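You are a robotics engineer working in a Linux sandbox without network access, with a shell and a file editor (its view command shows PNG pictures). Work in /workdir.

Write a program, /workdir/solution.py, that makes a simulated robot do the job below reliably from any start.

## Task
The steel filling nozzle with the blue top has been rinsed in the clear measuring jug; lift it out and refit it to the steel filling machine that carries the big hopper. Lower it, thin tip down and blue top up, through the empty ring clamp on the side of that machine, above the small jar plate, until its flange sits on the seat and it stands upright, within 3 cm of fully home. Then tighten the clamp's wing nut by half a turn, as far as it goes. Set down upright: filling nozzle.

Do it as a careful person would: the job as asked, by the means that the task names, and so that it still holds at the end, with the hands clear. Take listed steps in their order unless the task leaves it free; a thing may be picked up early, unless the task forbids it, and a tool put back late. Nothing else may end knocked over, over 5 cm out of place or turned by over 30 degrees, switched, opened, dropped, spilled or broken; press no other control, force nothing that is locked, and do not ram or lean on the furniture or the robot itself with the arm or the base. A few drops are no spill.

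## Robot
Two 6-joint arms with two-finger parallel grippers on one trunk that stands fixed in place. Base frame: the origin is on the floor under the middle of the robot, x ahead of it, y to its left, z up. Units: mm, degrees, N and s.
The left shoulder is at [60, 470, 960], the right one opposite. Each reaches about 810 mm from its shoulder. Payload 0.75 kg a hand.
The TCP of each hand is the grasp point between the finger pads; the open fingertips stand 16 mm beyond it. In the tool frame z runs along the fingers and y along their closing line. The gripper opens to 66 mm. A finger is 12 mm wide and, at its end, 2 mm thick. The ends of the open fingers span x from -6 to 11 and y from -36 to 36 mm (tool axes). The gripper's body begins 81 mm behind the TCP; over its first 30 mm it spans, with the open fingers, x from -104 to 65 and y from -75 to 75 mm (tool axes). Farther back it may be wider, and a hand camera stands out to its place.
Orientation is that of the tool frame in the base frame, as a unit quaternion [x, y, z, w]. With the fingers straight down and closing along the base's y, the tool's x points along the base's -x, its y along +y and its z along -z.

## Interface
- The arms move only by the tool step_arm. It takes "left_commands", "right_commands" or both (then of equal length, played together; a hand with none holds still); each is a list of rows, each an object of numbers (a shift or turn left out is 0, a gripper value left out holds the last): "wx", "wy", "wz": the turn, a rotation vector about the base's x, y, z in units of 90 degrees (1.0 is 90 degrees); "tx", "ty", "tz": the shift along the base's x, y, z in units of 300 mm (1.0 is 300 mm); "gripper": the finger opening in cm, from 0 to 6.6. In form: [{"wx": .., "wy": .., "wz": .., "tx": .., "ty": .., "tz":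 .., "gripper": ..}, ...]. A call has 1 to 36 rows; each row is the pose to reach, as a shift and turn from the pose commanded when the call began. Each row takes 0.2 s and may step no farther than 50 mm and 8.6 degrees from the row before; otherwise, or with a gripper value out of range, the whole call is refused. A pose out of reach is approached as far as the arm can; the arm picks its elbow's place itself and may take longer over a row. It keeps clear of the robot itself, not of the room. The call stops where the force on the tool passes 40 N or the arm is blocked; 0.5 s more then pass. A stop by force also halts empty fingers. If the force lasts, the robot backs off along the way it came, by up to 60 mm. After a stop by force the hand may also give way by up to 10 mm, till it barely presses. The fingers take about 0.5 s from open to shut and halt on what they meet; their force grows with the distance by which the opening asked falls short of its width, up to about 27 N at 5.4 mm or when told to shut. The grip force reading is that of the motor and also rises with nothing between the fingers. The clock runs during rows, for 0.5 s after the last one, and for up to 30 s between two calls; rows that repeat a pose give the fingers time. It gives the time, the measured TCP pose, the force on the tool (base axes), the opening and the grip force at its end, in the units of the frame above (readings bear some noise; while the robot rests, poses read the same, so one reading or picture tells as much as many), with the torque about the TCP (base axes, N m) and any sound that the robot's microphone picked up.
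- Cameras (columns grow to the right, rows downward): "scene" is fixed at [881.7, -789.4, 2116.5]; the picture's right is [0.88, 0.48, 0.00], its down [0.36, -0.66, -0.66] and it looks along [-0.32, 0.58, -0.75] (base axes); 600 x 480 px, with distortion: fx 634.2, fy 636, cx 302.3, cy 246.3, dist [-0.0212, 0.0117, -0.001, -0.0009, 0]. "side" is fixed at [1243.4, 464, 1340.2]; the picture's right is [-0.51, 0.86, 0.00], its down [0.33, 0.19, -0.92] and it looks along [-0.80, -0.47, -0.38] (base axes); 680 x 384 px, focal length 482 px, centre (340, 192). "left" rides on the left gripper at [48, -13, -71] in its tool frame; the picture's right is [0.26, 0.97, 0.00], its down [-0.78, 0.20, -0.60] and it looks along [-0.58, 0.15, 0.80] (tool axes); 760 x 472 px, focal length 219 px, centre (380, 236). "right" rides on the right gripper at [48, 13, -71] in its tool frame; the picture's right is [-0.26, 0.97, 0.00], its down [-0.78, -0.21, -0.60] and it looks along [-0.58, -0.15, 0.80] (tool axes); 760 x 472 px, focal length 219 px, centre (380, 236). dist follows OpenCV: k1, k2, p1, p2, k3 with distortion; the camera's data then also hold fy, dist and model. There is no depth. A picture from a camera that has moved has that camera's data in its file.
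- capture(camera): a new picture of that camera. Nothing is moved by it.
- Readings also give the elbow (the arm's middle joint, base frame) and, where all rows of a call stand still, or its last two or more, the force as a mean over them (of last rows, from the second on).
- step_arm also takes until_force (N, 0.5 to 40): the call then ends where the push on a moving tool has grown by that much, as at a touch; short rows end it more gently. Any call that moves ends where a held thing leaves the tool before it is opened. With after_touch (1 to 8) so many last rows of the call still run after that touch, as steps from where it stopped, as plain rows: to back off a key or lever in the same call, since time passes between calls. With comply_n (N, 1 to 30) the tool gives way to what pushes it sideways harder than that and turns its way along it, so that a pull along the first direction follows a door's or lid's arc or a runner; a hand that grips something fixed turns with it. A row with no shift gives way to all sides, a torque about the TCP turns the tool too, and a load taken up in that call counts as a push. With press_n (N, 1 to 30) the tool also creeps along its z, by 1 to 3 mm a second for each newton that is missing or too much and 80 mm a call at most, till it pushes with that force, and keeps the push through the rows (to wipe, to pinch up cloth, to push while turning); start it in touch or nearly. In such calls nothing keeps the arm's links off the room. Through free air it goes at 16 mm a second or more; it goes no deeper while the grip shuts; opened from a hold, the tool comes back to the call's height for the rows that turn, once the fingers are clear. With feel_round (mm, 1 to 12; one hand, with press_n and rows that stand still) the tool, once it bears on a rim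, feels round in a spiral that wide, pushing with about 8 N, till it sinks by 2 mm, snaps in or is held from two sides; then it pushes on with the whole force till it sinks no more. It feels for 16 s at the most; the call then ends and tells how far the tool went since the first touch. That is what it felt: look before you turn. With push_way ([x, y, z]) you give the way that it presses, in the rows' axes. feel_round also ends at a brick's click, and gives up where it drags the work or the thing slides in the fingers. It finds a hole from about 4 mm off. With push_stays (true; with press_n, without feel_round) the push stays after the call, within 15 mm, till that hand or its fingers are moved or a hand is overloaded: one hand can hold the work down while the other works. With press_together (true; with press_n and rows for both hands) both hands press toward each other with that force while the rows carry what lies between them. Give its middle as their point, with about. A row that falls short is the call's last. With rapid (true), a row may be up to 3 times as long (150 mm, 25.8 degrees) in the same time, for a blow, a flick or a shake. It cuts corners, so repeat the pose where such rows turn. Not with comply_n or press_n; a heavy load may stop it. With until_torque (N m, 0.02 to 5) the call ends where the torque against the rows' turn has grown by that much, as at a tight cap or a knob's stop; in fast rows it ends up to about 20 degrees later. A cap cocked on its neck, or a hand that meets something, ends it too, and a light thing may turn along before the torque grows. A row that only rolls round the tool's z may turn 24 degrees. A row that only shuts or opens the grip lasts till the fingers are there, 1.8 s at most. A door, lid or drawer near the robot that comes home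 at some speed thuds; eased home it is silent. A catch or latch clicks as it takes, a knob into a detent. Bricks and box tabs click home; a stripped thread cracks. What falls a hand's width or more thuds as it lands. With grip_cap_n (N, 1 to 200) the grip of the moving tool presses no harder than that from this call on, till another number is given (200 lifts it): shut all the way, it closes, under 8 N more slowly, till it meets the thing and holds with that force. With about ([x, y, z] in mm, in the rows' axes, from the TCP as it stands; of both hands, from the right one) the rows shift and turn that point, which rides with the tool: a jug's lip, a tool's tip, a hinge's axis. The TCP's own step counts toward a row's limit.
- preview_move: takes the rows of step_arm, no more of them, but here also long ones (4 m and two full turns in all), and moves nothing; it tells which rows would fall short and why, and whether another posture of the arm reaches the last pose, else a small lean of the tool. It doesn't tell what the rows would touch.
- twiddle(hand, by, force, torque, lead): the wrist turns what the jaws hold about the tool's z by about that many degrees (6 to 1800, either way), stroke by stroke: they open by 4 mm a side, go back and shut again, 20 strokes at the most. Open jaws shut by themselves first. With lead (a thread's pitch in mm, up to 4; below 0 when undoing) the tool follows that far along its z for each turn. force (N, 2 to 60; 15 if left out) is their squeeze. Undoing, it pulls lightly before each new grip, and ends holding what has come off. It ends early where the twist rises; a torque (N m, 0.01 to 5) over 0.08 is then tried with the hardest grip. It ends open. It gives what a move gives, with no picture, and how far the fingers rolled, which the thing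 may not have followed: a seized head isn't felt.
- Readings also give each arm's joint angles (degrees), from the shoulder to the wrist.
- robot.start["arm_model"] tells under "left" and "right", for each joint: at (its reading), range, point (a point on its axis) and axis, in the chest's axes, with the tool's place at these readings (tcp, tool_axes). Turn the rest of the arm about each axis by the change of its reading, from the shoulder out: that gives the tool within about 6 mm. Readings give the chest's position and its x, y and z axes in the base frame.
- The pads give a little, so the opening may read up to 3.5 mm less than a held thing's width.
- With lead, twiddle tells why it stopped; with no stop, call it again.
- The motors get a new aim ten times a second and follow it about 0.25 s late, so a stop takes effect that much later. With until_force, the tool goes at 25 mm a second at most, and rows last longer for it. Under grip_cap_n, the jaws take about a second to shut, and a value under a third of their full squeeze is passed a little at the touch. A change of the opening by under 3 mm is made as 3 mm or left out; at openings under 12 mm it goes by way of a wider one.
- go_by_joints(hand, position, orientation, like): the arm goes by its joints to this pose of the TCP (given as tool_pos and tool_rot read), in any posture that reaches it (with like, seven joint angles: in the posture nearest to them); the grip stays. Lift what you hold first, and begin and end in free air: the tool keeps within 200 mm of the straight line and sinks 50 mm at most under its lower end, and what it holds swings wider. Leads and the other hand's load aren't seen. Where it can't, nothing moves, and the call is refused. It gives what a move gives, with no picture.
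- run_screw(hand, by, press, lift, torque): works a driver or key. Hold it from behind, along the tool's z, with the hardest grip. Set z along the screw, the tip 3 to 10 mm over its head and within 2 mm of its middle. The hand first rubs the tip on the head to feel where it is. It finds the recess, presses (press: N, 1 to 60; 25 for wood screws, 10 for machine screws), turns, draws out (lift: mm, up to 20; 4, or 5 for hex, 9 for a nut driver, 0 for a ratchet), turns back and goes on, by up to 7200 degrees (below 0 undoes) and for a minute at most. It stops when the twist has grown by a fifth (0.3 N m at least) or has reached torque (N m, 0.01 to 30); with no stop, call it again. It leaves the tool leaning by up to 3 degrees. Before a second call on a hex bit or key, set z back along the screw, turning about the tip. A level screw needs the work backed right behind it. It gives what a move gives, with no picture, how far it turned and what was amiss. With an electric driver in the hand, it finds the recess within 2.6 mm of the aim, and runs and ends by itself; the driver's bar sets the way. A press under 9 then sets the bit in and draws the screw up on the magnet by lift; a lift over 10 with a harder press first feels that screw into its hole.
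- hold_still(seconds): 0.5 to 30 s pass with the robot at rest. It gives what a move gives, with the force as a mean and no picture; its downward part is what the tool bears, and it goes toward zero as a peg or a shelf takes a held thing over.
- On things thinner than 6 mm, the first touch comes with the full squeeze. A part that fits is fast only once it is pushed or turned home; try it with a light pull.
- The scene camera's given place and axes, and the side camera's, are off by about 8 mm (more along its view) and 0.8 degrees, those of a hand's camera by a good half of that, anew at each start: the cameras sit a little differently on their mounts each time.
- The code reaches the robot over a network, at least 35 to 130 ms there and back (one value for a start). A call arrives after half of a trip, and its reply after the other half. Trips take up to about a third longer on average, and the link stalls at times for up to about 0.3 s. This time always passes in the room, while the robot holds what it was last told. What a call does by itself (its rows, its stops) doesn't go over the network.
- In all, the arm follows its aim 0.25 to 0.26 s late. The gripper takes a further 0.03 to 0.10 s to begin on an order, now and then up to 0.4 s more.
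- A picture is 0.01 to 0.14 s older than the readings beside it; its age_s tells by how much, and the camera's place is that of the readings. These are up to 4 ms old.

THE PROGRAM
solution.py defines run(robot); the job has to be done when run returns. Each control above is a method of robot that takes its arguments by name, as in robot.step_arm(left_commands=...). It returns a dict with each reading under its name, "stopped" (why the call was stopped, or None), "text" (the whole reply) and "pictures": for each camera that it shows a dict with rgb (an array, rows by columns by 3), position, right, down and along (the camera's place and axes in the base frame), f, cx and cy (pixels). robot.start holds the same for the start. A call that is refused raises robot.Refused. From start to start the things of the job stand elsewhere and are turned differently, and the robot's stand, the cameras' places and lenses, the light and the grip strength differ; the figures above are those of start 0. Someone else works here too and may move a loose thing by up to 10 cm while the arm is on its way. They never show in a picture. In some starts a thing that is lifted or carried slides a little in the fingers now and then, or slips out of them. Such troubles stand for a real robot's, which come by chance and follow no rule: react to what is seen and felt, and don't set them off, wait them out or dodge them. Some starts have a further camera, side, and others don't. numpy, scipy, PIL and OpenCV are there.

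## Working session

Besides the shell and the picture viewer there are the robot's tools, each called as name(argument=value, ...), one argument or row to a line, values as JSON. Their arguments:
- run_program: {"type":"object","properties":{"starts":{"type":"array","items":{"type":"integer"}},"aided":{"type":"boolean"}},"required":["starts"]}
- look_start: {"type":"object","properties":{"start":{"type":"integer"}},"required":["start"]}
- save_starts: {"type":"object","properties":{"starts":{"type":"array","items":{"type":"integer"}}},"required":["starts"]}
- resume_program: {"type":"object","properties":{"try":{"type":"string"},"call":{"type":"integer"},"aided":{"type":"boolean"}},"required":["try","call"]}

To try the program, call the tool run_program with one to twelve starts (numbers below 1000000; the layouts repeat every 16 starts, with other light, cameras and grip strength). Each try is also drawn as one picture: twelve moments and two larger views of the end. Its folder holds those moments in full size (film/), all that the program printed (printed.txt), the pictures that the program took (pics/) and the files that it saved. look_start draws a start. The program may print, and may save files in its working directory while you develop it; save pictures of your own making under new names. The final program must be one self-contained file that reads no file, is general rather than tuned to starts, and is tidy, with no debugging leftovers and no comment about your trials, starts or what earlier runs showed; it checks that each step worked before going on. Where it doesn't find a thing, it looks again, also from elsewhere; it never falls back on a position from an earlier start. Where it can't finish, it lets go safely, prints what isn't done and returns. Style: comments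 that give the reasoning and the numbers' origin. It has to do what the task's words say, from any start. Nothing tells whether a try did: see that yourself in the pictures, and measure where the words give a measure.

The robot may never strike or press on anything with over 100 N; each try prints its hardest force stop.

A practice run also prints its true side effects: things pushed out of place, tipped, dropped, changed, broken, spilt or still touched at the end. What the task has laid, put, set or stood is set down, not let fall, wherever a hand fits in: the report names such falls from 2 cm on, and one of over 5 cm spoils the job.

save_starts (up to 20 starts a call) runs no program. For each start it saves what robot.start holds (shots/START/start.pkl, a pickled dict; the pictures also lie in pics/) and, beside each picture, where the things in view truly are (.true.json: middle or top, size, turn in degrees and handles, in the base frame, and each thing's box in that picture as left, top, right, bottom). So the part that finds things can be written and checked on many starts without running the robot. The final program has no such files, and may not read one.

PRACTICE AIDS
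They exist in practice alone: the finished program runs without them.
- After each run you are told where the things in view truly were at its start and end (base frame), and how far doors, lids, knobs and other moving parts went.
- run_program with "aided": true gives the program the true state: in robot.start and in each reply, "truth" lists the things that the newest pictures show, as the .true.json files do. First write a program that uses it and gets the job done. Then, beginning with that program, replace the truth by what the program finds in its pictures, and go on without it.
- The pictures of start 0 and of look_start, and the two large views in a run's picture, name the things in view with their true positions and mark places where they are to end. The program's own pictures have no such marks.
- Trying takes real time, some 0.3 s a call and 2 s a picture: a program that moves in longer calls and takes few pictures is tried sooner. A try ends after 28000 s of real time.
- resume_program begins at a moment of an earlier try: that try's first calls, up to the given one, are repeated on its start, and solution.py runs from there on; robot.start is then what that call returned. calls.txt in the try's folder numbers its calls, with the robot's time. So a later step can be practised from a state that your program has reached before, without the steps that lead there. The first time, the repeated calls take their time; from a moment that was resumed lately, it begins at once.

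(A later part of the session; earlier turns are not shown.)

```bash
cd /workdir; cat > summ.py <<'E'
import json,pickle,glob,sys
import numpy as np
for s in range(16):
    t=json.load(open(f'shots/{s}/pics/000_scene.true.json'))
    st=pickle.load(open(f'shots/{s}/start.pkl','rb'))
    print('start',s, 'cams',list(st['pictures']), 'scene',st['pictures']['scene']['position'], st['pictures'].get('side',{}).get('position'))
    print('   ',st['left_tool_pos'],st['right_tool_pos'],st['chest position'] if 'chest position' in st else '')
    for th in t['things']:
        print('   ',{k:v for k,v in th.items() if k not in('box','moves','shut_open')})
print(st.keys())
for k,v in st.items():
    if k!='pictures': print(k,v)
print({k:(v if k!='rgb' else v.shape) for k,v in st['pictures']['scene'].items()})
E
python3 summ.py
```

```text
start 0 cams ['scene', 'right', 'left', 'side'] scene [ 881.7 -789.4 2116.5] [1243.4  464.  1340.2]
    [293.1, 299.1, 1157.5] [300.4, -469.7, 1158.2] [-0.0, 0.1, 959.9]
    {'name': 'wide filling nozzle', 'centre': [475.0, 53.0, 968.0], 'size': [50.0, 50.0, 232.0], 'yaw': -90.0, 'tilt': 0, 'foot_top_z': [852.0, 1084.0]}
    {'name': 'nozzle holder', 'top': [750.0, 320.0, 918.0], 'size': [20.0, 20.0], 'yaw': -90.0}
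    {'name': 'clamp wing nut', 'centre': [724.0, 272.0, 1023.0], 'handles': [[715.0, 272.0, 1023.0]], 'axis': [-1.0, 0.0, 0.0], 'pivot': [741.0, 272.0, 1023.0], 'now': 180.0}
    {'name': 'lotion jug', 'centre': [475.0, 38.0, 920.0], 'size': [173.0, 120.0, 145.0], 'yaw': -90.0, 'tilt': 0, 'foot_top_z': [848.0, 993.0], 'handles': [[475.0, -42.0, 928.0]]}
start 1 cams ['scene', 'right', 'left', 'side'] scene [ 858.1 -792.2 1545.5] [1294.4  -27.7 1369.8]
    [295.5, 196.2, 1157.3] [300.3, -470.1, 1158.1] [0.0, -0.1, 960.0]
    {'name': 'wide filling nozzle', 'centre': [469.0, -30.0, 968.0], 'size': [50.0, 50.0, 232.0], 'yaw': -90.0, 'tilt': 0, 'foot_top_z': [852.0, 1084.0]}
    {'name': 'nozzle holder', 'top': [700.0, 170.0, 918.0], 'size': [20.0, 20.0], 'yaw': -90.0}
    {'name': 'clamp wing nut', 'centre': [674.0, 122.0, 1023.0], 'handles': [[665.0, 122.0, 1023.0]], 'axis': [-1.0, 0.0, 0.0], 'pivot': [691.0, 122.0, 1023.0], 'now': 180.0}
    {'name': 'lotion jug', 'centre': [469.0, -45.0, 920.0], 'size': [173.0, 120.0, 145.0], 'yaw': -90.0, 'tilt': 0, 'foot_top_z': [848.0, 993.0], 'handles': [[469.0, -125.0, 928.0]]}
    {'name': 'jar cap', 'centre': [595.0, -425.0, 886.0], 'size': [56.0, 56.0, 21.0], 'yaw': -50.0, 'tilt': 0, 'foot_top_z': [875.0, 896.0]}
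    {'name': 'nozzle clamp', 'centre': [683.0, 160.0, 1024.0], 'handles': [[694.0, 134.0, 1023.0]], 'axis': [0.0, 0.0, -1.0], 'pivot': [700.0, 210.0, 1023.0], 'now': 0.0}
    {'name': 'fill button', 'centre': [625.0, 330.0, 951.0], 'axis': [0.0, 0.0, -1.0], 'now': -0.0}
    {'name': 'filled cream jar', 'centre': [595.0, -425.0, 868.0], 'size': [54.0, 54.0, 41.0], 'yaw': -50.0, 'tilt': 0, 'foot_top_z': [848.0, 889.0]}
    {'name': 'jar cap', 'centre': [605.0, -340.0, 886.0], 'size': [56.0, 56.0, 21.0], 'yaw': -90.0, 'tilt': 0, 'foot_top_z': [875.0, 896.0]}
    {'name': 'rear clamp half', 'centre': [717.0, 160.0, 1024.0], 'axis': [0.0, 0.0, 1.0], 'pivot': [700.0, 210.0, 1023.0], 'now': 0.0}
    {'name': 'jar puck', 'centre': [630.0, -575.0, 892.0], 'size': [111.0, 147.0, 89.0], 'yaw': -87.0, 'tilt': 0, 'foot_top_z': [848.0, 937.0]}
    {'name': 'filled cream jar', 'centre': [605.0, -340.0, 868.0], 'size': [54.0, 54.0, 41.0], 'yaw': -90.0, 'tilt': 0, 'foot_top_z': [848.0, 889.0]}
start 2 cams ['scene', 'right', 'left', 'side'] scene [1161.    36.7 1748.9] [ 851.  -879.8 1379.9]
    [312.5, 366.4, 1157.5] [300.2, -469.9, 1158.4] [-0.1, 0.1, 960.1]
    {'name': 'wide filling nozzle', 'centre': [382.0, 170.0, 968.0], 'size': [50.0, 50.0, 232.0], 'yaw': -90.0, 'tilt': 0, 'foot_top_z': [852.0, 1084.0]}
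    {'name': 'nozzle holder', 'top': [700.0, 370.0, 918.0], 'size': [20.0, 20.0], 'yaw': -90.0}
    {'name': 'clamp wing nut', 'centre': [674.0, 322.0, 1023.0], 'handles': [[665.0, 322.0, 1023.0]], 'axis': [-1.0, 0.0, 0.0], 'pivot': [691.0, 322.0, 1023.0], 'now': 180.0}
    {'name': 'lotion jug', 'centre': [382.0, 155.0, 920.0], 'size': [173.0, 120.0, 145.0], 'yaw': -90.0, 'tilt': 0, 'foot_top_z': [848.0, 993.0], 'handles': [[382.0, 75.0, 928.0]]}
    {'name': 'nozzle clamp', 'centre': [683.0, 360.0, 1024.0], 'handles': [[694.0, 334.0, 1023.0]], 'axis': [0.0, 0.0, -1.0], 'pivot': [700.0, 410.0, 1023.0], 'now': 0.0}
    {'name': 'fill button', 'centre': [625.0, 530.0, 951.0], 'axis': [0.0, 0.0, -1.0], 'now': -0.0}
    {'name': 'check scale tare button', 'centre': [579.0, -610.0, 867.0], 'handles': [[579.0, -610.0, 869.0]], 'axis': [0.0, 0.0, -1.0], 'now': -0.0}
    {'name': 'rear clamp half', 'centre': [717.0, 360.0, 1024.0], 'axis': [0.0, 0.0, 1.0], 'pivot': [700.0, 410.0, 1023.0], 'now': 0.0}
    {'name': 'jar puck', 'centre': [630.0, -375.0, 892.0], 'size': [111.0, 147.0, 89.0], 'yaw': -87.0, 'tilt': 0, 'foot_top_z': [848.0, 937.0]}
start 3 cams ['scene', 'right', 'left', 'side'] scene [ 752.5 -758.6 1586.7] [1217.  -151.6 1287.5]
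    [299.3, 189.4, 1177.8] [300.5, -469.6, 1158.4] [0.0, 0.2, 960.1]
    {'name': 'wide filling nozzle', 'centre': [314.0, -80.0, 968.0], 'size': [50.0, 50.0, 232.0], 'yaw': -90.0, 'tilt': 0, 'foot_top_z': [852.0, 1084.0]}
    {'name': 'nozzle holder', 'top': [650.0, 120.0, 918.0], 'size': [20.0, 20.0], 'yaw': -90.0}
    {'name': 'clamp wing nut', 'centre': [624.0, 72.0, 1023.0], 'handles': [[615.0, 72.0, 1023.0]], 'axis': [-1.0, 0.0, 0.0], 'pivot': [641.0, 72.0, 1023.0], 'now': 180.0}
    {'name': 'jar cap', 'centre': [545.0, -475.0, 886.0], 'size': [56.0, 56.0, 21.0], 'yaw': -50.0, 'tilt': 0, 'foot_top_z': [875.0, 896.0]}
    {'name': 'fill button', 'centre': [575.0, 280.0, 951.0], 'axis': [0.0, 0.0, -1.0], 'now': -0.0}
    {'name': 'nozzle clamp', 'centre': [633.0, 110.0, 1024.0], 'handles': [[644.0, 84.0, 1023.0]], 'axis': [0.0, 0.0, -1.0], 'pivot': [650.0, 160.0, 1023.0], 'now': 0.0}
    {'name': 'jar cap', 'centre': [555.0, -390.0, 886.0], 'size': [56.0, 56.0, 21.0], 'yaw': -90.0, 'tilt': 0, 'foot_top_z': [875.0, 896.0]}
    {'name': 'lotion jug', 'centre': [314.0, -95.0, 920.0], 'size': [173.0, 120.0, 145.0], 'yaw': -90.0, 'tilt': 0, 'foot_top_z': [848.0, 993.0], 'handles': [[314.0, -175.0, 928.0]]}
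    {'name': 'filled cream jar', 'centre': [545.0, -475.0, 868.0], 'size': [54.0, 54.0, 41.0], 'yaw': -50.0, 'tilt': 0, 'foot_top_z': [848.0, 889.0]}
    {'name': 'filled cream jar', 'centre': [555.0, -390.0, 868.0], 'size': [54.0, 54.0, 41.0], 'yaw': -90.0, 'tilt': 0, 'foot_top_z': [848.0, 889.0]}
    {'name': 'rear clamp half', 'centre': [667.0, 110.0, 1024.0], 'axis': [0.0, 0.0, 1.0], 'pivot': [650.0, 160.0, 1023.0], 'now': 0.0}
    {'name': 'dose dial', 'centre': [575.0, 410.0, 955.0], 'handles': [[575.0, 410.0, 961.0]], 'axis': [0.0, 0.0, -1.0], 'pivot': [575.0, 410.0, 943.0], 'now': 120.0}
    {'name': 'jar puck', 'centre': [580.0, -625.0, 892.0], 'size': [111.0, 147.0, 89.0], 'yaw': -87.0, 'tilt': 0, 'foot_top_z': [848.0, 937.0]}
    {'name': 'open cream jar', 'centre': [560.0, -275.0, 868.0], 'size': [54.0, 54.0, 41.0], 'yaw': -15.0, 'tilt': 0, 'foot_top_z': [848.0, 889.0]}
start 4 cams ['scene', 'right', 'left', 'side'] scene [ 784.1 -767.7 1777.3] [1031.2 -345.7 1364.1]
    [300.4, 470.3, 1158.1] [301.1, -186.9, 1156.8] [-0.1, -0.1, 959.9]
    {'name': 'wide filling nozzle', 'centre': [375.0, -198.0, 968.0], 'size': [50.0, 50.0, 232.0], 'yaw': -90.0, 'tilt': 0, 'foot_top_z': [852.0, 1084.0]}
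    {'name': 'nozzle holder', 'top': [650.0, -80.0, 918.0], 'size': [20.0, 20.0], 'yaw': -90.0}
    {'name': 'clamp wing nut', 'centre': [624.0, -128.0, 1023.0], 'handles': [[615.0, -128.0, 1023.0]], 'axis': [-1.0, 0.0, 0.0], 'pivot': [641.0, -128.0, 1023.0], 'now': 180.0}
    {'name': 'lotion jug', 'centre': [375.0, -213.0, 920.0], 'size': [173.0, 120.0, 145.0], 'yaw': -90.0, 'tilt': 0, 'foot_top_z': [848.0, 993.0], 'handles': [[375.0, -293.0, 928.0]]}
    {'name': 'filler power switch', 'centre': [575.0, 340.0, 955.0], 'handles': [[575.0, 340.0, 961.0]], 'axis': [0.0, 0.0, -1.0], 'pivot': [575.0, 340.0, 943.0], 'now': 90.0}
    {'name': 'nozzle clamp', 'centre': [633.0, -90.0, 1024.0], 'handles': [[644.0, -116.0, 1023.0]], 'axis': [0.0, 0.0, -1.0], 'pivot': [650.0, -40.0, 1023.0], 'now': 0.0}
    {'name': 'rear clamp half', 'centre': [667.0, -90.0, 1024.0], 'axis': [0.0, 0.0, 1.0], 'pivot': [650.0, -40.0, 1023.0], 'now': 0.0}
    {'name': 'dose dial', 'centre': [575.0, 210.0, 955.0], 'handles': [[575.0, 210.0, 961.0]], 'axis': [0.0, 0.0, -1.0], 'pivot': [575.0, 210.0, 943.0], 'now': 120.0}
    {'name': 'fill button', 'centre': [575.0, 80.0, 951.0], 'axis': [0.0, 0.0, -1.0], 'now': -0.0}
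    {'name': 'open cream jar', 'centre': [545.0, -390.0, 868.0], 'size': [54.0, 54.0, 41.0], 'yaw': -40.0, 'tilt': 0, 'foot_top_z': [848.0, 889.0]}
    {'name': 'seals drawer', 'centre': [402.0, -270.0, 738.0], 'handles': [[220.0, -270.0, 743.0]], 'axis': [-1.0, 0.0, 0.0], 'now': 0.0}
start 5 cams ['scene', 'right', 'left', 'side'] scene [ 523.8 -655.3 1833.2] [1503.6 -546.9 1526.7]
    [305.4, 181.0, 1156.4] [300.5, -469.8, 1158.3] [-0.0, -0.0, 959.9]
    {'name': 'wide filling nozzle', 'centre': [375.0, -84.0, 968.0], 'size': [50.0, 50.0, 232.0], 'yaw': -90.0, 'tilt': 0, 'foot_top_z': [852.0, 1084.0]}
    {'name': 'nozzle holder', 'top': [650.0, 220.0, 918.0], 'size': [20.0, 20.0], 'yaw': -90.0}
    {'name': 'clamp wing nut', 'centre': [624.0, 172.0, 1023.0], 'handles': [[615.0, 172.0, 1023.0]], 'axis': [-1.0, 0.0, 0.0], 'pivot': [641.0, 172.0, 1023.0], 'now': 180.0}
    {'name': 'nozzle clamp', 'centre': [633.0, 210.0, 1024.0], 'handles': [[644.0, 184.0, 1023.0]], 'axis': [0.0, 0.0, -1.0], 'pivot': [650.0, 260.0, 1023.0], 'now': 0.0}
    {'name': 'lotion jug', 'centre': [375.0, -99.0, 920.0], 'size': [173.0, 120.0, 145.0], 'yaw': -90.0, 'tilt': 0, 'foot_top_z': [848.0, 993.0], 'handles': [[375.0, -179.0, 928.0]]}
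    {'name': 'jar cap', 'centre': [545.0, -375.0, 886.0], 'size': [56.0, 56.0, 21.0], 'yaw': -50.0, 'tilt': 0, 'foot_top_z': [875.0, 896.0]}
    {'name': 'rear clamp half', 'centre': [667.0, 210.0, 1024.0], 'axis': [0.0, 0.0, 1.0], 'pivot': [650.0, 260.0, 1023.0], 'now': 0.0}
    {'name': 'fill button', 'centre': [575.0, 380.0, 951.0], 'axis': [0.0, 0.0, -1.0], 'now': -0.0}
    {'name': 'filled cream jar', 'centre': [545.0, -375.0, 868.0], 'size': [54.0, 54.0, 41.0], 'yaw': -50.0, 'tilt': 0, 'foot_top_z': [848.0, 889.0]}
    {'name': 'jar puck', 'centre': [580.0, -525.0, 892.0], 'size': [111.0, 147.0, 89.0], 'yaw': -87.0, 'tilt': 0, 'foot_top_z': [848.0, 937.0]}
    {'name': 'jar cap', 'centre': [555.0, -290.0, 886.0], 'size': [56.0, 56.0, 21.0], 'yaw': -90.0, 'tilt': 0, 'foot_top_z': [875.0, 896.0]}
    {'name': 'filled cream jar', 'centre': [555.0, -290.0, 868.0], 'size': [54.0, 54.0, 41.0], 'yaw': -90.0, 'tilt': 0, 'foot_top_z': [848.0, 889.0]}
    {'name': 'packing drawer', 'centre': [402.0, -530.0, 738.0], 'handles': [[220.0, -530.0, 743.0]], 'axis': [-1.0, 0.0, 0.0], 'now': 0.0}
start 6 cams ['scene', 'right', 'left', 'side'] scene [  -9.  -696.1 1683.6] [1125.9 -552.8 1276. ]
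    [306.4, 285.6, 1157.4] [300.8, -470.5, 1158.1] [-0.0, 0.2, 960.1]
    {'name': 'wide filling nozzle', 'centre': [298.0, 20.0, 968.0], 'size': [50.0, 50.0, 232.0], 'yaw': -90.0, 'tilt': 0, 'foot_top_z': [852.0, 1084.0]}
    {'name': 'nozzle holder', 'top': [650.0, 220.0, 918.0], 'size': [20.0, 20.0], 'yaw': -90.0}
    {'name': 'clamp wing nut', 'centre': [624.0, 172.0, 1023.0], 'handles': [[615.0, 172.0, 1023.0]], 'axis': [-1.0, 0.0, 0.0], 'pivot': [641.0, 172.0, 1023.0], 'now': 180.0}
    {'name': 'fill button', 'centre': [575.0, 380.0, 951.0], 'axis': [0.0, 0.0, -1.0], 'now': -0.0}
    {'name': 'nozzle clamp', 'centre': [633.0, 210.0, 1024.0], 'handles': [[644.0, 184.0, 1023.0]], 'axis': [0.0, 0.0, -1.0], 'pivot': [650.0, 260.0, 1023.0], 'now': 0.0}
    {'name': 'lotion jug', 'centre': [298.0, 5.0, 920.0], 'size': [173.0, 120.0, 145.0], 'yaw': -90.0, 'tilt': 0, 'foot_top_z': [848.0, 993.0], 'handles': [[298.0, -75.0, 928.0]]}
    {'name': 'jar cap', 'centre': [545.0, -375.0, 886.0], 'size': [56.0, 56.0, 21.0], 'yaw': -50.0, 'tilt': 0, 'foot_top_z': [875.0, 896.0]}
    {'name': 'rear clamp half', 'centre': [667.0, 210.0, 1024.0], 'axis': [0.0, 0.0, 1.0], 'pivot': [650.0, 260.0, 1023.0], 'now': 0.0}
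    {'name': 'filled cream jar', 'centre': [545.0, -375.0, 868.0], 'size': [54.0, 54.0, 41.0], 'yaw': -50.0, 'tilt': 0, 'foot_top_z': [848.0, 889.0]}
    {'name': 'jar puck', 'centre': [580.0, -525.0, 892.0], 'size': [111.0, 147.0, 89.0], 'yaw': -87.0, 'tilt': 0, 'foot_top_z': [848.0, 937.0]}
    {'name': 'dose dial', 'centre': [575.0, 510.0, 955.0], 'handles': [[575.0, 510.0, 961.0]], 'axis': [0.0, 0.0, -1.0], 'pivot': [575.0, 510.0, 943.0], 'now': 120.0}
    {'name': 'jar cap', 'centre': [555.0, -290.0, 886.0], 'size': [56.0, 56.0, 21.0], 'yaw': -90.0, 'tilt': 0, 'foot_top_z': [875.0, 896.0]}
    {'name': 'filled cream jar', 'centre': [555.0, -290.0, 868.0], 'size': [54.0, 54.0, 41.0], 'yaw': -90.0, 'tilt': 0, 'foot_top_z': [848.0, 889.0]}
    {'name': 'packing drawer', 'centre': [402.0, -530.0, 738.0], 'handles': [[220.0, -530.0, 743.0]], 'axis': [-1.0, 0.0, 0.0], 'now': 0.0}
start 7 cams ['scene', 'right', 'left', 'side'] scene [1176.6 -256.6 1739.9] [1421.4   49.7 1270.5]
    [272.3, 227.2, 1157.8] [300.4, -470.5, 1158.3] [0.0, 0.1, 960.0]
    {'name': 'wide filling nozzle', 'centre': [475.0, -47.0, 968.0], 'size': [50.0, 50.0, 232.0], 'yaw': -90.0, 'tilt': 0, 'foot_top_z': [852.0, 1084.0]}
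    {'name': 'nozzle holder', 'top': [750.0, 320.0, 918.0], 'size': [20.0, 20.0], 'yaw': -90.0}
    {'name': 'clamp wing nut', 'centre': [724.0, 272.0, 1023.0], 'handles': [[715.0, 272.0, 1023.0]], 'axis': [-1.0, 0.0, 0.0], 'pivot': [741.0, 272.0, 1023.0], 'now': 180.0}
    {'name': 'lotion jug', 'centre': [475.0, -62.0, 920.0], 'size': [173.0, 120.0, 145.0], 'yaw': -90.0, 'tilt': 0, 'foot_top_z': [848.0, 993.0], 'handles': [[475.0, -142.0, 928.0]]}
start 8 cams ['scene', 'right', 'left', 'side'] scene [1065.4 -438.2 1768.4] [1355.2  235.1 1364.2]
    [301.2, 290.2, 1182.0] [300.7, -470.3, 1158.0] [0.0, -0.1, 959.9]
    {'name': 'wide filling nozzle', 'centre': [475.0, -17.0, 968.0], 'size': [50.0, 50.0, 232.0], 'yaw': -90.0, 'tilt': 0, 'foot_top_z': [852.0, 1084.0]}
    {'name': 'nozzle holder', 'top': [750.0, 320.0, 918.0], 'size': [20.0, 20.0], 'yaw': -90.0}
    {'name': 'clamp wing nut', 'centre': [724.0, 272.0, 1023.0], 'handles': [[715.0, 272.0, 1023.0]], 'axis': [-1.0, 0.0, 0.0], 'pivot': [741.0, 272.0, 1023.0], 'now': 180.0}
    {'name': 'lotion jug', 'centre': [475.0, -32.0, 920.0], 'size': [173.0, 120.0, 145.0], 'yaw': -90.0, 'tilt': 0, 'foot_top_z': [848.0, 993.0], 'handles': [[475.0, -112.0, 928.0]]}
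start 9 cams ['scene', 'right', 'left', 'side'] scene [ 655.7 -874.7 1576.9] [1424.4 -180.9 1259.5]
    [295.7, 296.1, 1190.3] [300.5, -470.2, 1158.3] [0.1, 0.2, 960.0]
    {'name': 'wide filling nozzle', 'centre': [475.0, 19.0, 968.0], 'size': [50.0, 50.0, 232.0], 'yaw': -90.0, 'tilt': 0, 'foot_top_z': [852.0, 1084.0]}
    {'name': 'nozzle holder', 'top': [750.0, 320.0, 918.0], 'size': [20.0, 20.0], 'yaw': -90.0}
    {'name': 'clamp wing nut', 'centre': [724.0, 272.0, 1023.0], 'handles': [[715.0, 272.0, 1023.0]], 'axis': [-1.0, 0.0, 0.0], 'pivot': [741.0, 272.0, 1023.0], 'now': 180.0}
    {'name': 'lotion jug', 'centre': [475.0, 4.0, 920.0], 'size': [173.0, 120.0, 145.0], 'yaw': -90.0, 'tilt': 0, 'foot_top_z': [848.0, 993.0], 'handles': [[475.0, -76.0, 928.0]]}
start 10 cams ['scene', 'right', 'left', 'side'] scene [ 922.4 -553.  1691.7] [1164.2  178.  1326.9]
    [260.1, 129.3, 1179.6] [300.3, -470.4, 1158.6] [0.0, 0.0, 960.0]
    {'name': 'wide filling nozzle', 'centre': [375.0, -39.0, 968.0], 'size': [50.0, 50.0, 232.0], 'yaw': -90.0, 'tilt': 0, 'foot_top_z': [852.0, 1084.0]}
    {'name': 'nozzle holder', 'top': [650.0, 120.0, 918.0], 'size': [20.0, 20.0], 'yaw': -90.0}
    {'name': 'clamp wing nut', 'centre': [624.0, 72.0, 1023.0], 'handles': [[615.0, 72.0, 1023.0]], 'axis': [-1.0, 0.0, 0.0], 'pivot': [641.0, 72.0, 1023.0], 'now': 180.0}
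    {'name': 'lotion jug', 'centre': [375.0, -54.0, 920.0], 'size': [173.0, 120.0, 145.0], 'yaw': -90.0, 'tilt': 0, 'foot_top_z': [848.0, 993.0], 'handles': [[375.0, -134.0, 928.0]]}
    {'name': 'jar cap', 'centre': [545.0, -475.0, 886.0], 'size': [56.0, 56.0, 21.0], 'yaw': -50.0, 'tilt': 0, 'foot_top_z': [875.0, 896.0]}
    {'name': 'jar cap', 'centre': [555.0, -390.0, 886.0], 'size': [56.0, 56.0, 21.0], 'yaw': -90.0, 'tilt': 0, 'foot_top_z': [875.0, 896.0]}
    {'name': 'filled cream jar', 'centre': [545.0, -475.0, 868.0], 'size': [54.0, 54.0, 41.0], 'yaw': -50.0, 'tilt': 0, 'foot_top_z': [848.0, 889.0]}
    {'name': 'filled cream jar', 'centre': [555.0, -390.0, 868.0], 'size': [54.0, 54.0, 41.0], 'yaw': -90.0, 'tilt': 0, 'foot_top_z': [848.0, 889.0]}
    {'name': 'nozzle clamp', 'centre': [633.0, 110.0, 1024.0], 'handles': [[644.0, 84.0, 1023.0]], 'axis': [0.0, 0.0, -1.0], 'pivot': [650.0, 160.0, 1023.0], 'now': 0.0}
    {'name': 'fill button', 'centre': [575.0, 280.0, 951.0], 'axis': [0.0, 0.0, -1.0], 'now': -0.0}
    {'name': 'jar puck', 'centre': [580.0, -625.0, 892.0], 'size': [111.0, 147.0, 89.0], 'yaw': -87.0, 'tilt': 0, 'foot_top_z': [848.0, 937.0]}
    {'name': 'rear clamp half', 'centre': [667.0, 110.0, 1024.0], 'axis': [0.0, 0.0, 1.0], 'pivot': [650.0, 160.0, 1023.0], 'now': 0.0}
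    {'name': 'open cream jar', 'centre': [560.0, -275.0, 868.0], 'size': [54.0, 54.0, 41.0], 'yaw': -15.0, 'tilt': 0, 'foot_top_z': [848.0, 889.0]}
start 11 cams ['scene', 'right', 'left', 'side'] scene [1069.  -259.6 1702.4] [ 934.8 -789.7 1399.9]
    [273.1, 226.4, 1157.0] [300.4, -469.8, 1158.3] [0.0, -0.0, 959.8]
    {'name': 'wide filling nozzle', 'centre': [375.0, 118.0, 968.0], 'size': [50.0, 50.0, 232.0], 'yaw': -90.0, 'tilt': 0, 'foot_top_z': [852.0, 1084.0]}
    {'name': 'nozzle holder', 'top': [650.0, 220.0, 918.0], 'size': [20.0, 20.0], 'yaw': -90.0}
    {'name': 'clamp wing nut', 'centre': [624.0, 172.0, 1023.0], 'handles': [[615.0, 172.0, 1023.0]], 'axis': [-1.0, 0.0, 0.0], 'pivot': [641.0, 172.0, 1023.0], 'now': 180.0}
    {'name': 'lotion jug', 'centre': [375.0, 103.0, 920.0], 'size': [173.0, 120.0, 145.0], 'yaw': -90.0, 'tilt': 0, 'foot_top_z': [848.0, 993.0], 'handles': [[375.0, 23.0, 928.0]]}
    {'name': 'jar cap', 'centre': [545.0, -375.0, 886.0], 'size': [56.0, 56.0, 21.0], 'yaw': -50.0, 'tilt': 0, 'foot_top_z': [875.0, 896.0]}
    {'name': 'nozzle clamp', 'centre': [633.0, 210.0, 1024.0], 'handles': [[644.0, 184.0, 1023.0]], 'axis': [0.0, 0.0, -1.0], 'pivot': [650.0, 260.0, 1023.0], 'now': 0.0}
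    {'name': 'fill button', 'centre': [575.0, 380.0, 951.0], 'axis': [0.0, 0.0, -1.0], 'now': -0.0}
    {'name': 'filled cream jar', 'centre': [545.0, -375.0, 868.0], 'size': [54.0, 54.0, 41.0], 'yaw': -50.0, 'tilt': 0, 'foot_top_z': [848.0, 889.0]}
    {'name': 'jar puck', 'centre': [580.0, -525.0, 892.0], 'size': [111.0, 147.0, 89.0], 'yaw': -87.0, 'tilt': 0, 'foot_top_z': [848.0, 937.0]}
    {'name': 'jar cap', 'centre': [555.0, -290.0, 886.0], 'size': [56.0, 56.0, 21.0], 'yaw': -90.0, 'tilt': 0, 'foot_top_z': [875.0, 896.0]}
    {'name': 'rear clamp half', 'centre': [667.0, 210.0, 1024.0], 'axis': [0.0, 0.0, 1.0], 'pivot': [650.0, 260.0, 1023.0], 'now': 0.0}
    {'name': 'filled cream jar', 'centre': [555.0, -290.0, 868.0], 'size': [54.0, 54.0, 41.0], 'yaw': -90.0, 'tilt': 0, 'foot_top_z': [848.0, 889.0]}
    {'name': 'packing drawer', 'centre': [402.0, -530.0, 738.0], 'handles': [[220.0, -530.0, 743.0]], 'axis': [-1.0, 0.0, 0.0], 'now': 0.0}
start 12 cams ['scene', 'right', 'left', 'side'] scene [ 855.3 -755.8 1560.9] [1282.2 -261.  1289. ]
    [297.7, 192.5, 1156.3] [301.0, -470.1, 1158.5] [0.1, -0.0, 960.1]
    {'name': 'wide filling nozzle', 'centre': [414.0, 20.0, 968.0], 'size': [50.0, 50.0, 232.0], 'yaw': -90.0, 'tilt': 0, 'foot_top_z': [852.0, 1084.0]}
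    {'name': 'nozzle holder', 'top': [650.0, 220.0, 918.0], 'size': [20.0, 20.0], 'yaw': -90.0}
    {'name': 'clamp wing nut', 'centre': [624.0, 172.0, 1023.0], 'handles': [[615.0, 172.0, 1023.0]], 'axis': [-1.0, 0.0, 0.0], 'pivot': [641.0, 172.0, 1023.0], 'now': 180.0}
    {'name': 'lotion jug', 'centre': [414.0, 5.0, 920.0], 'size': [173.0, 120.0, 145.0], 'yaw': -90.0, 'tilt': 0, 'foot_top_z': [848.0, 993.0], 'handles': [[414.0, -75.0, 928.0]]}
    {'name': 'nozzle clamp', 'centre': [633.0, 210.0, 1024.0], 'handles': [[644.0, 184.0, 1023.0]], 'axis': [0.0, 0.0, -1.0], 'pivot': [650.0, 260.0, 1023.0], 'now': 0.0}
    {'name': 'jar cap', 'centre': [545.0, -375.0, 886.0], 'size': [56.0, 56.0, 21.0], 'yaw': -50.0, 'tilt': 0, 'foot_top_z': [875.0, 896.0]}
    {'name': 'fill button', 'centre': [575.0, 380.0, 951.0], 'axis': [0.0, 0.0, -1.0], 'now': -0.0}
    {'name': 'filled cream jar', 'centre': [545.0, -375.0, 868.0], 'size': [54.0, 54.0, 41.0], 'yaw': -50.0, 'tilt': 0, 'foot_top_z': [848.0, 889.0]}
    {'name': 'rear clamp half', 'centre': [667.0, 210.0, 1024.0], 'axis': [0.0, 0.0, 1.0], 'pivot': [650.0, 260.0, 1023.0], 'now': 0.0}
    {'name': 'jar puck', 'centre': [580.0, -525.0, 892.0], 'size': [111.0, 147.0, 89.0], 'yaw': -87.0, 'tilt': 0, 'foot_top_z': [848.0, 937.0]}
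    {'name': 'jar cap', 'centre': [555.0, -290.0, 886.0], 'size': [56.0, 56.0, 21.0], 'yaw': -90.0, 'tilt': 0, 'foot_top_z': [875.0, 896.0]}
    {'name': 'filled cream jar', 'centre': [555.0, -290.0, 868.0], 'size': [54.0, 54.0, 41.0], 'yaw': -90.0, 'tilt': 0, 'foot_top_z': [848.0, 889.0]}
    {'name': 'packing drawer', 'centre': [402.0, -530.0, 738.0], 'handles': [[220.0, -530.0, 743.0]], 'axis': [-1.0, 0.0, 0.0], 'now': 0.0}
start 13 cams ['scene', 'right', 'left', 'side'] scene [ 613.2  602.7 1611.3] [1116.8  -70.8 1345.1]
    [297.9, 192.7, 1157.3] [279.8, -77.9, 1155.7] [-0.1, -0.1, 959.9]
    {'name': 'wide filling nozzle', 'centre': [375.0, 4.0, 968.0], 'size': [50.0, 50.0, 232.0], 'yaw': -90.0, 'tilt': 0, 'foot_top_z': [852.0, 1084.0]}
    {'name': 'nozzle holder', 'top': [650.0, 120.0, 918.0], 'size': [20.0, 20.0], 'yaw': -90.0}
    {'name': 'clamp wing nut', 'centre': [624.0, 72.0, 1023.0], 'handles': [[615.0, 72.0, 1023.0]], 'axis': [-1.0, 0.0, 0.0], 'pivot': [641.0, 72.0, 1023.0], 'now': 180.0}
    {'name': 'lotion jug', 'centre': [375.0, -11.0, 920.0], 'size': [173.0, 120.0, 145.0], 'yaw': -90.0, 'tilt': 0, 'foot_top_z': [848.0, 993.0], 'handles': [[375.0, -91.0, 928.0]]}
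    {'name': 'fill button', 'centre': [575.0, 280.0, 951.0], 'axis': [0.0, 0.0, -1.0], 'now': -0.0}
    {'name': 'nozzle clamp', 'centre': [633.0, 110.0, 1024.0], 'handles': [[644.0, 84.0, 1023.0]], 'axis': [0.0, 0.0, -1.0], 'pivot': [650.0, 160.0, 1023.0], 'now': 0.0}
    {'name': 'rear clamp half', 'centre': [667.0, 110.0, 1024.0], 'axis': [0.0, 0.0, 1.0], 'pivot': [650.0, 160.0, 1023.0], 'now': 0.0}
    {'name': 'dose dial', 'centre': [575.0, 410.0, 955.0], 'handles': [[575.0, 410.0, 961.0]], 'axis': [0.0, 0.0, -1.0], 'pivot': [575.0, 410.0, 943.0], 'now': 120.0}
    {'name': 'open cream jar', 'centre': [545.0, -190.0, 868.0], 'size': [54.0, 54.0, 41.0], 'yaw': -40.0, 'tilt': 0, 'foot_top_z': [848.0, 889.0]}
    {'name': 'seals drawer', 'centre': [402.0, -70.0, 738.0], 'handles': [[220.0, -70.0, 743.0]], 'axis': [-1.0, 0.0, 0.0], 'now': 0.0}
start 14 cams ['scene', 'right', 'left', 'side'] scene [ 801.9 -716.9 1813.4] [1421.8 -921.3 1537.8]
    [300.4, 470.1, 1158.4] [336.5, -475.7, 1157.7] [0.2, -0.0, 960.0]
    {'name': 'wide filling nozzle', 'centre': [375.0, -622.0, 968.0], 'size': [50.0, 50.0, 232.0], 'yaw': -90.0, 'tilt': 0, 'foot_top_z': [852.0, 1084.0]}
    {'name': 'nozzle holder', 'top': [650.0, -480.0, 918.0], 'size': [20.0, 20.0], 'yaw': -90.0}
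    {'name': 'clamp wing nut', 'centre': [624.0, -528.0, 1023.0], 'handles': [[615.0, -528.0, 1023.0]], 'axis': [-1.0, 0.0, 0.0], 'pivot': [641.0, -528.0, 1023.0], 'now': 180.0}
    {'name': 'lotion jug', 'centre': [375.0, -637.0, 920.0], 'size': [173.0, 120.0, 145.0], 'yaw': -90.0, 'tilt': 0, 'foot_top_z': [848.0, 993.0], 'handles': [[375.0, -717.0, 928.0]]}
    {'name': 'nozzle clamp', 'centre': [633.0, -490.0, 1024.0], 'handles': [[644.0, -516.0, 1023.0]], 'axis': [0.0, 0.0, -1.0], 'pivot': [650.0, -440.0, 1023.0], 'now': 0.0}
    {'name': 'fill button', 'centre': [575.0, -320.0, 951.0], 'axis': [0.0, 0.0, -1.0], 'now': -0.0}
    {'name': 'rear clamp half', 'centre': [667.0, -490.0, 1024.0], 'axis': [0.0, 0.0, 1.0], 'pivot': [650.0, -440.0, 1023.0], 'now': 0.0}
    {'name': 'dose dial', 'centre': [575.0, -190.0, 955.0], 'handles': [[575.0, -190.0, 961.0]], 'axis': [0.0, 0.0, -1.0], 'pivot': [575.0, -190.0, 943.0], 'now': 120.0}
start 15 cams ['scene', 'right', 'left', 'side'] scene [ -272.7 -1031.4  1802.8] [ 944.1 -871.1 1501.3]
    [300.5, 469.8, 1158.6] [287.6, -303.6, 1158.0] [0.0, -0.0, 960.0]
    {'name': 'wide filling nozzle', 'centre': [375.0, -622.0, 968.0], 'size': [50.0, 50.0, 232.0], 'yaw': -90.0, 'tilt': 0, 'foot_top_z': [852.0, 1084.0]}
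    {'name': 'nozzle holder', 'top': [650.0, -480.0, 918.0], 'size': [20.0, 20.0], 'yaw': -90.0}
    {'name': 'clamp wing nut', 'centre': [624.0, -528.0, 1023.0], 'handles': [[615.0, -528.0, 1023.0]], 'axis': [-1.0, 0.0, 0.0], 'pivot': [641.0, -528.0, 1023.0], 'now': 180.0}
    {'name': 'fill button', 'centre': [575.0, -320.0, 951.0], 'axis': [0.0, 0.0, -1.0], 'now': -0.0}
    {'name': 'dose dial', 'centre': [575.0, -190.0, 955.0], 'handles': [[575.0, -190.0, 961.0]], 'axis': [0.0, 0.0, -1.0], 'pivot': [575.0, -190.0, 943.0], 'now': 120.0}
    {'name': 'nozzle clamp', 'centre': [633.0, -490.0, 1024.0], 'handles': [[644.0, -516.0, 1023.0]], 'axis': [0.0, 0.0, -1.0], 'pivot': [650.0, -440.0, 1023.0], 'now': 0.0}
    {'name': 'lotion jug', 'centre': [375.0, -637.0, 920.0], 'size': [173.0, 120.0, 145.0], 'yaw': -90.0, 'tilt': 0, 'foot_top_z': [848.0, 993.0], 'handles': [[375.0, -717.0, 928.0]]}
    {'name': 'filler power switch', 'centre': [575.0, -60.0, 955.0], 'handles': [[575.0, -60.0, 961.0]], 'axis': [0.0, 0.0, -1.0], 'pivot': [575.0, -60.0, 943.0], 'now': 90.0}
    {'name': 'rear clamp half', 'centre': [667.0, -490.0, 1024.0], 'axis': [0.0, 0.0, 1.0], 'pivot': [650.0, -440.0, 1023.0], 'now': 0.0}
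dict_keys(['stopped', 'text', 'clock', 'left_tool_pos', 'left_tool_rot', 'left_wrist_force', 'left_ft_torque', 'left_gripper_width', 'left_finger_force', 'left_joint angles', 'left_elbow', 'right_tool_pos', 'right_tool_rot', 'right_wrist_force', 'right_ft_torque', 'right_gripper_width', 'right_finger_force', 'right_joint angles', 'right_elbow', 'chest position', 'chest axes', 'pictures', 'arm_model'])
stopped None
text clock: 0.0
left_tool_pos: [300.5, 469.8, 1158.6]
left_tool_rot: [-0.001, 1.0, 0.0, -0.003]
left_wrist_force: [0.0, 0.1, 0.1]
left_ft_torque: [0.0, 0.04, 0.01]
left_gripper_width: 66.0
left_finger_force: 0.1
left_joint angles: [0.1, -19.3, 0.0, 90.8, 0.0, 108.9, 0.1]
left_elbow: [17.0, 470.0, 1263.0]
right_tool_pos: [287.6, -303.6, 1158.0]
right_tool_rot: [-0.001, 1.0, -0.002, -0.003]
right_wrist_force: [0.0, -0.9, -0.3]
right_ft_torque: [-0.01, 0.0, -0.02]
right_gripper_width: 66.0
right_finger_force: 0.0
right_joint angles: [36.1, -11.6, 0.0, 83.8, 0.1, 108.3, 36.0]
right_elbow: [58.1, -470.9, 1265.9]
chest position: [0.0, -0.0, 960.0]
chest axes: [[1.0, -0.0002, 0.0], [0.0002, 1.0, 0.0], [0.0, 0.0, 1.0]]
clock 0.0
left_tool_pos [300.5, 469.8, 1158.6]
left_tool_rot [-0.001, 1.0, 0.0, -0.003]
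left_wrist_force [0.0, 0.1, 0.1]
left_ft_torque [0.0, 0.04, 0.01]
left_gripper_width 66.0
left_finger_force 0.1
left_joint angles [0.1, -19.3, 0.0, 90.8, 0.0, 108.9, 0.1]
left_elbow [17.0, 470.0, 1263.0]
right_tool_pos [287.6, -303.6, 1158.0]
right_tool_rot [-0.001, 1.0, -0.002, -0.003]
right_wrist_force [0.0, -0.9, -0.3]
right_ft_torque [-0.01, 0.0, -0.02]
right_gripper_width 66.0
right_finger_force 0.0
right_joint angles [36.1, -11.6, 0.0, 83.8, 0.1, 108.3, 36.0]
right_elbow [58.1, -470.9, 1265.9]
chest position [0.0, -0.0, 960.0]
chest axes [[1.0, -0.0002, 0.0], [0.0002, 1.0, 0.0], [0.0, 0.0, 1.0]]
arm_model {'left': {'at': [0.08, -19.29, 0.0, 90.77, 0.0, 108.85, 0.11], 'range': [[-175.0, 175.0], [-104.0, 70.0], [0.0, 0.0], [2.0, 178.0], [-175.0, 175.0], [-105.0, 126.0], [-175.0, 175.0]], 'point': [[60.0, 470.0, -48.1], [60.0, 470.0, 0.0], [60.0, 470.0, 0.0], [17.1, 470.1, 302.8], [206.8, 469.8, 366.4], [301.6, 469.7, 398.1], [301.0, 469.7, 293.4]], 'axis': [[0.0, 0.0, -1.0], [0.0013, 1.0, 0.0], [0.0, 0.0, 0.0], [0.0013, 1.0, 0.0], [-0.9482, 0.0013, -0.3176], [0.0014, 1.0, -0.0001], [0.0058, 0.0001, 1.0]], 'slides': [False, False, False, False, False, False, False], 'tcp': [300.5, 469.7, 198.4], 'tool_axes': [[-1.0, -0.0013, 0.005], [-0.0013, 1.0, -0.0001], [-0.005, -0.0001, -1.0]]}, 'right': {'at': [36.11, -11.58, 0.0, 83.78, 0.09, 108.29, 35.98], 'range': [[-175.0, 175.0], [-104.0, 70.0], [0.0, 0.0], [2.0, 178.0], [-175.0, 175.0], [-105.0, 126.0], [-175.0, 175.0]], 'point': [[60.0, -470.0, -48.0], [60.0, -470.0, 0.0], [60.0, -470.0, 0.0], [58.5, -471.1, 305.8], [212.3, -358.9, 367.0], [289.2, -302.8, 397.5], [288.4, -303.2, 292.8]], 'axis': [[0.0, 0.0, 1.0], [-0.5893, 0.8079, 0.0], [0.0, 0.0, 0.0], [-0.5893, 0.8079, 0.0], [0.7692, 0.5611, 0.3056], [-0.5897, 0.8076,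 0.0015], [-0.0078, -0.0038, -1.0]], 'slides': [False, False, False, False, False, False, False], 'tcp': [287.8, -303.5, 197.8], 'tool_axes': [[-1.0, -0.002, 0.007], [-0.002, 1.0, -0.0038], [-0.007, -0.0038, -1.0]]}}
{'position': array([ -272.7, -1031.4,  1802.8]), 'right': array([ 0.7694, -0.6387,  0.    ]), 'down': array([-0.3739, -0.4504, -0.8108]), 'along': array([ 0.5179,  0.6238, -0.5854]), 'f': 634.2, 'cx': 302.3, 'cy': 246.3, 'fy': 636.0, 'dist': array([-0.0212,  0.0117, -0.001 , -0.0009,  0.    ]), 'model': 'radial', 'age_s': 0.082, 'rgb': (480, 600, 3)}
```

```bash
cd /workdir; mkdir -p v; cat > mont.py <<'E'
import sys,cv2,numpy as np
def mont(ims,cols,out):
    h=max(i.shape[0] for i in ims); w=max(i.shape[1] for i in ims)
    rows=(len(ims)+cols-1)//cols
    M=np.zeros((rows*h,cols*w,3),np.uint8)
    for k,i in enumerate(ims):
        r,c=divmod(k,cols); M[r*h:r*h+i.shape[0],c*w:c*w+i.shape[1]]=i
    cv2.imwrite(out,M)
if __name__=='__main__':
    out=sys.argv[1]; cols=int(sys.argv[2])
    ims=[]
    for f in sys.argv[3:]:
        i=cv2.imread(f); cv2.putText(i,f[-32:],(5,15),0,0.5,(0,255,255),1); ims.append(i)
    mont(ims,cols,out)
E
python3 mont.py v/a.png 3 shots/{1,2,3,4,5,6}/pics/000_scene.png
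python3 mont.py v/b.png 3 shots/{7,8,9,10,11,12,13,14,15}/pics/000_scene.png
python3 mont.py v/c.png 3 shots/{1,2,3,4,5,6,7,8,9,10,11,12}/pics/000_side.png
```

```text
(no output)
```

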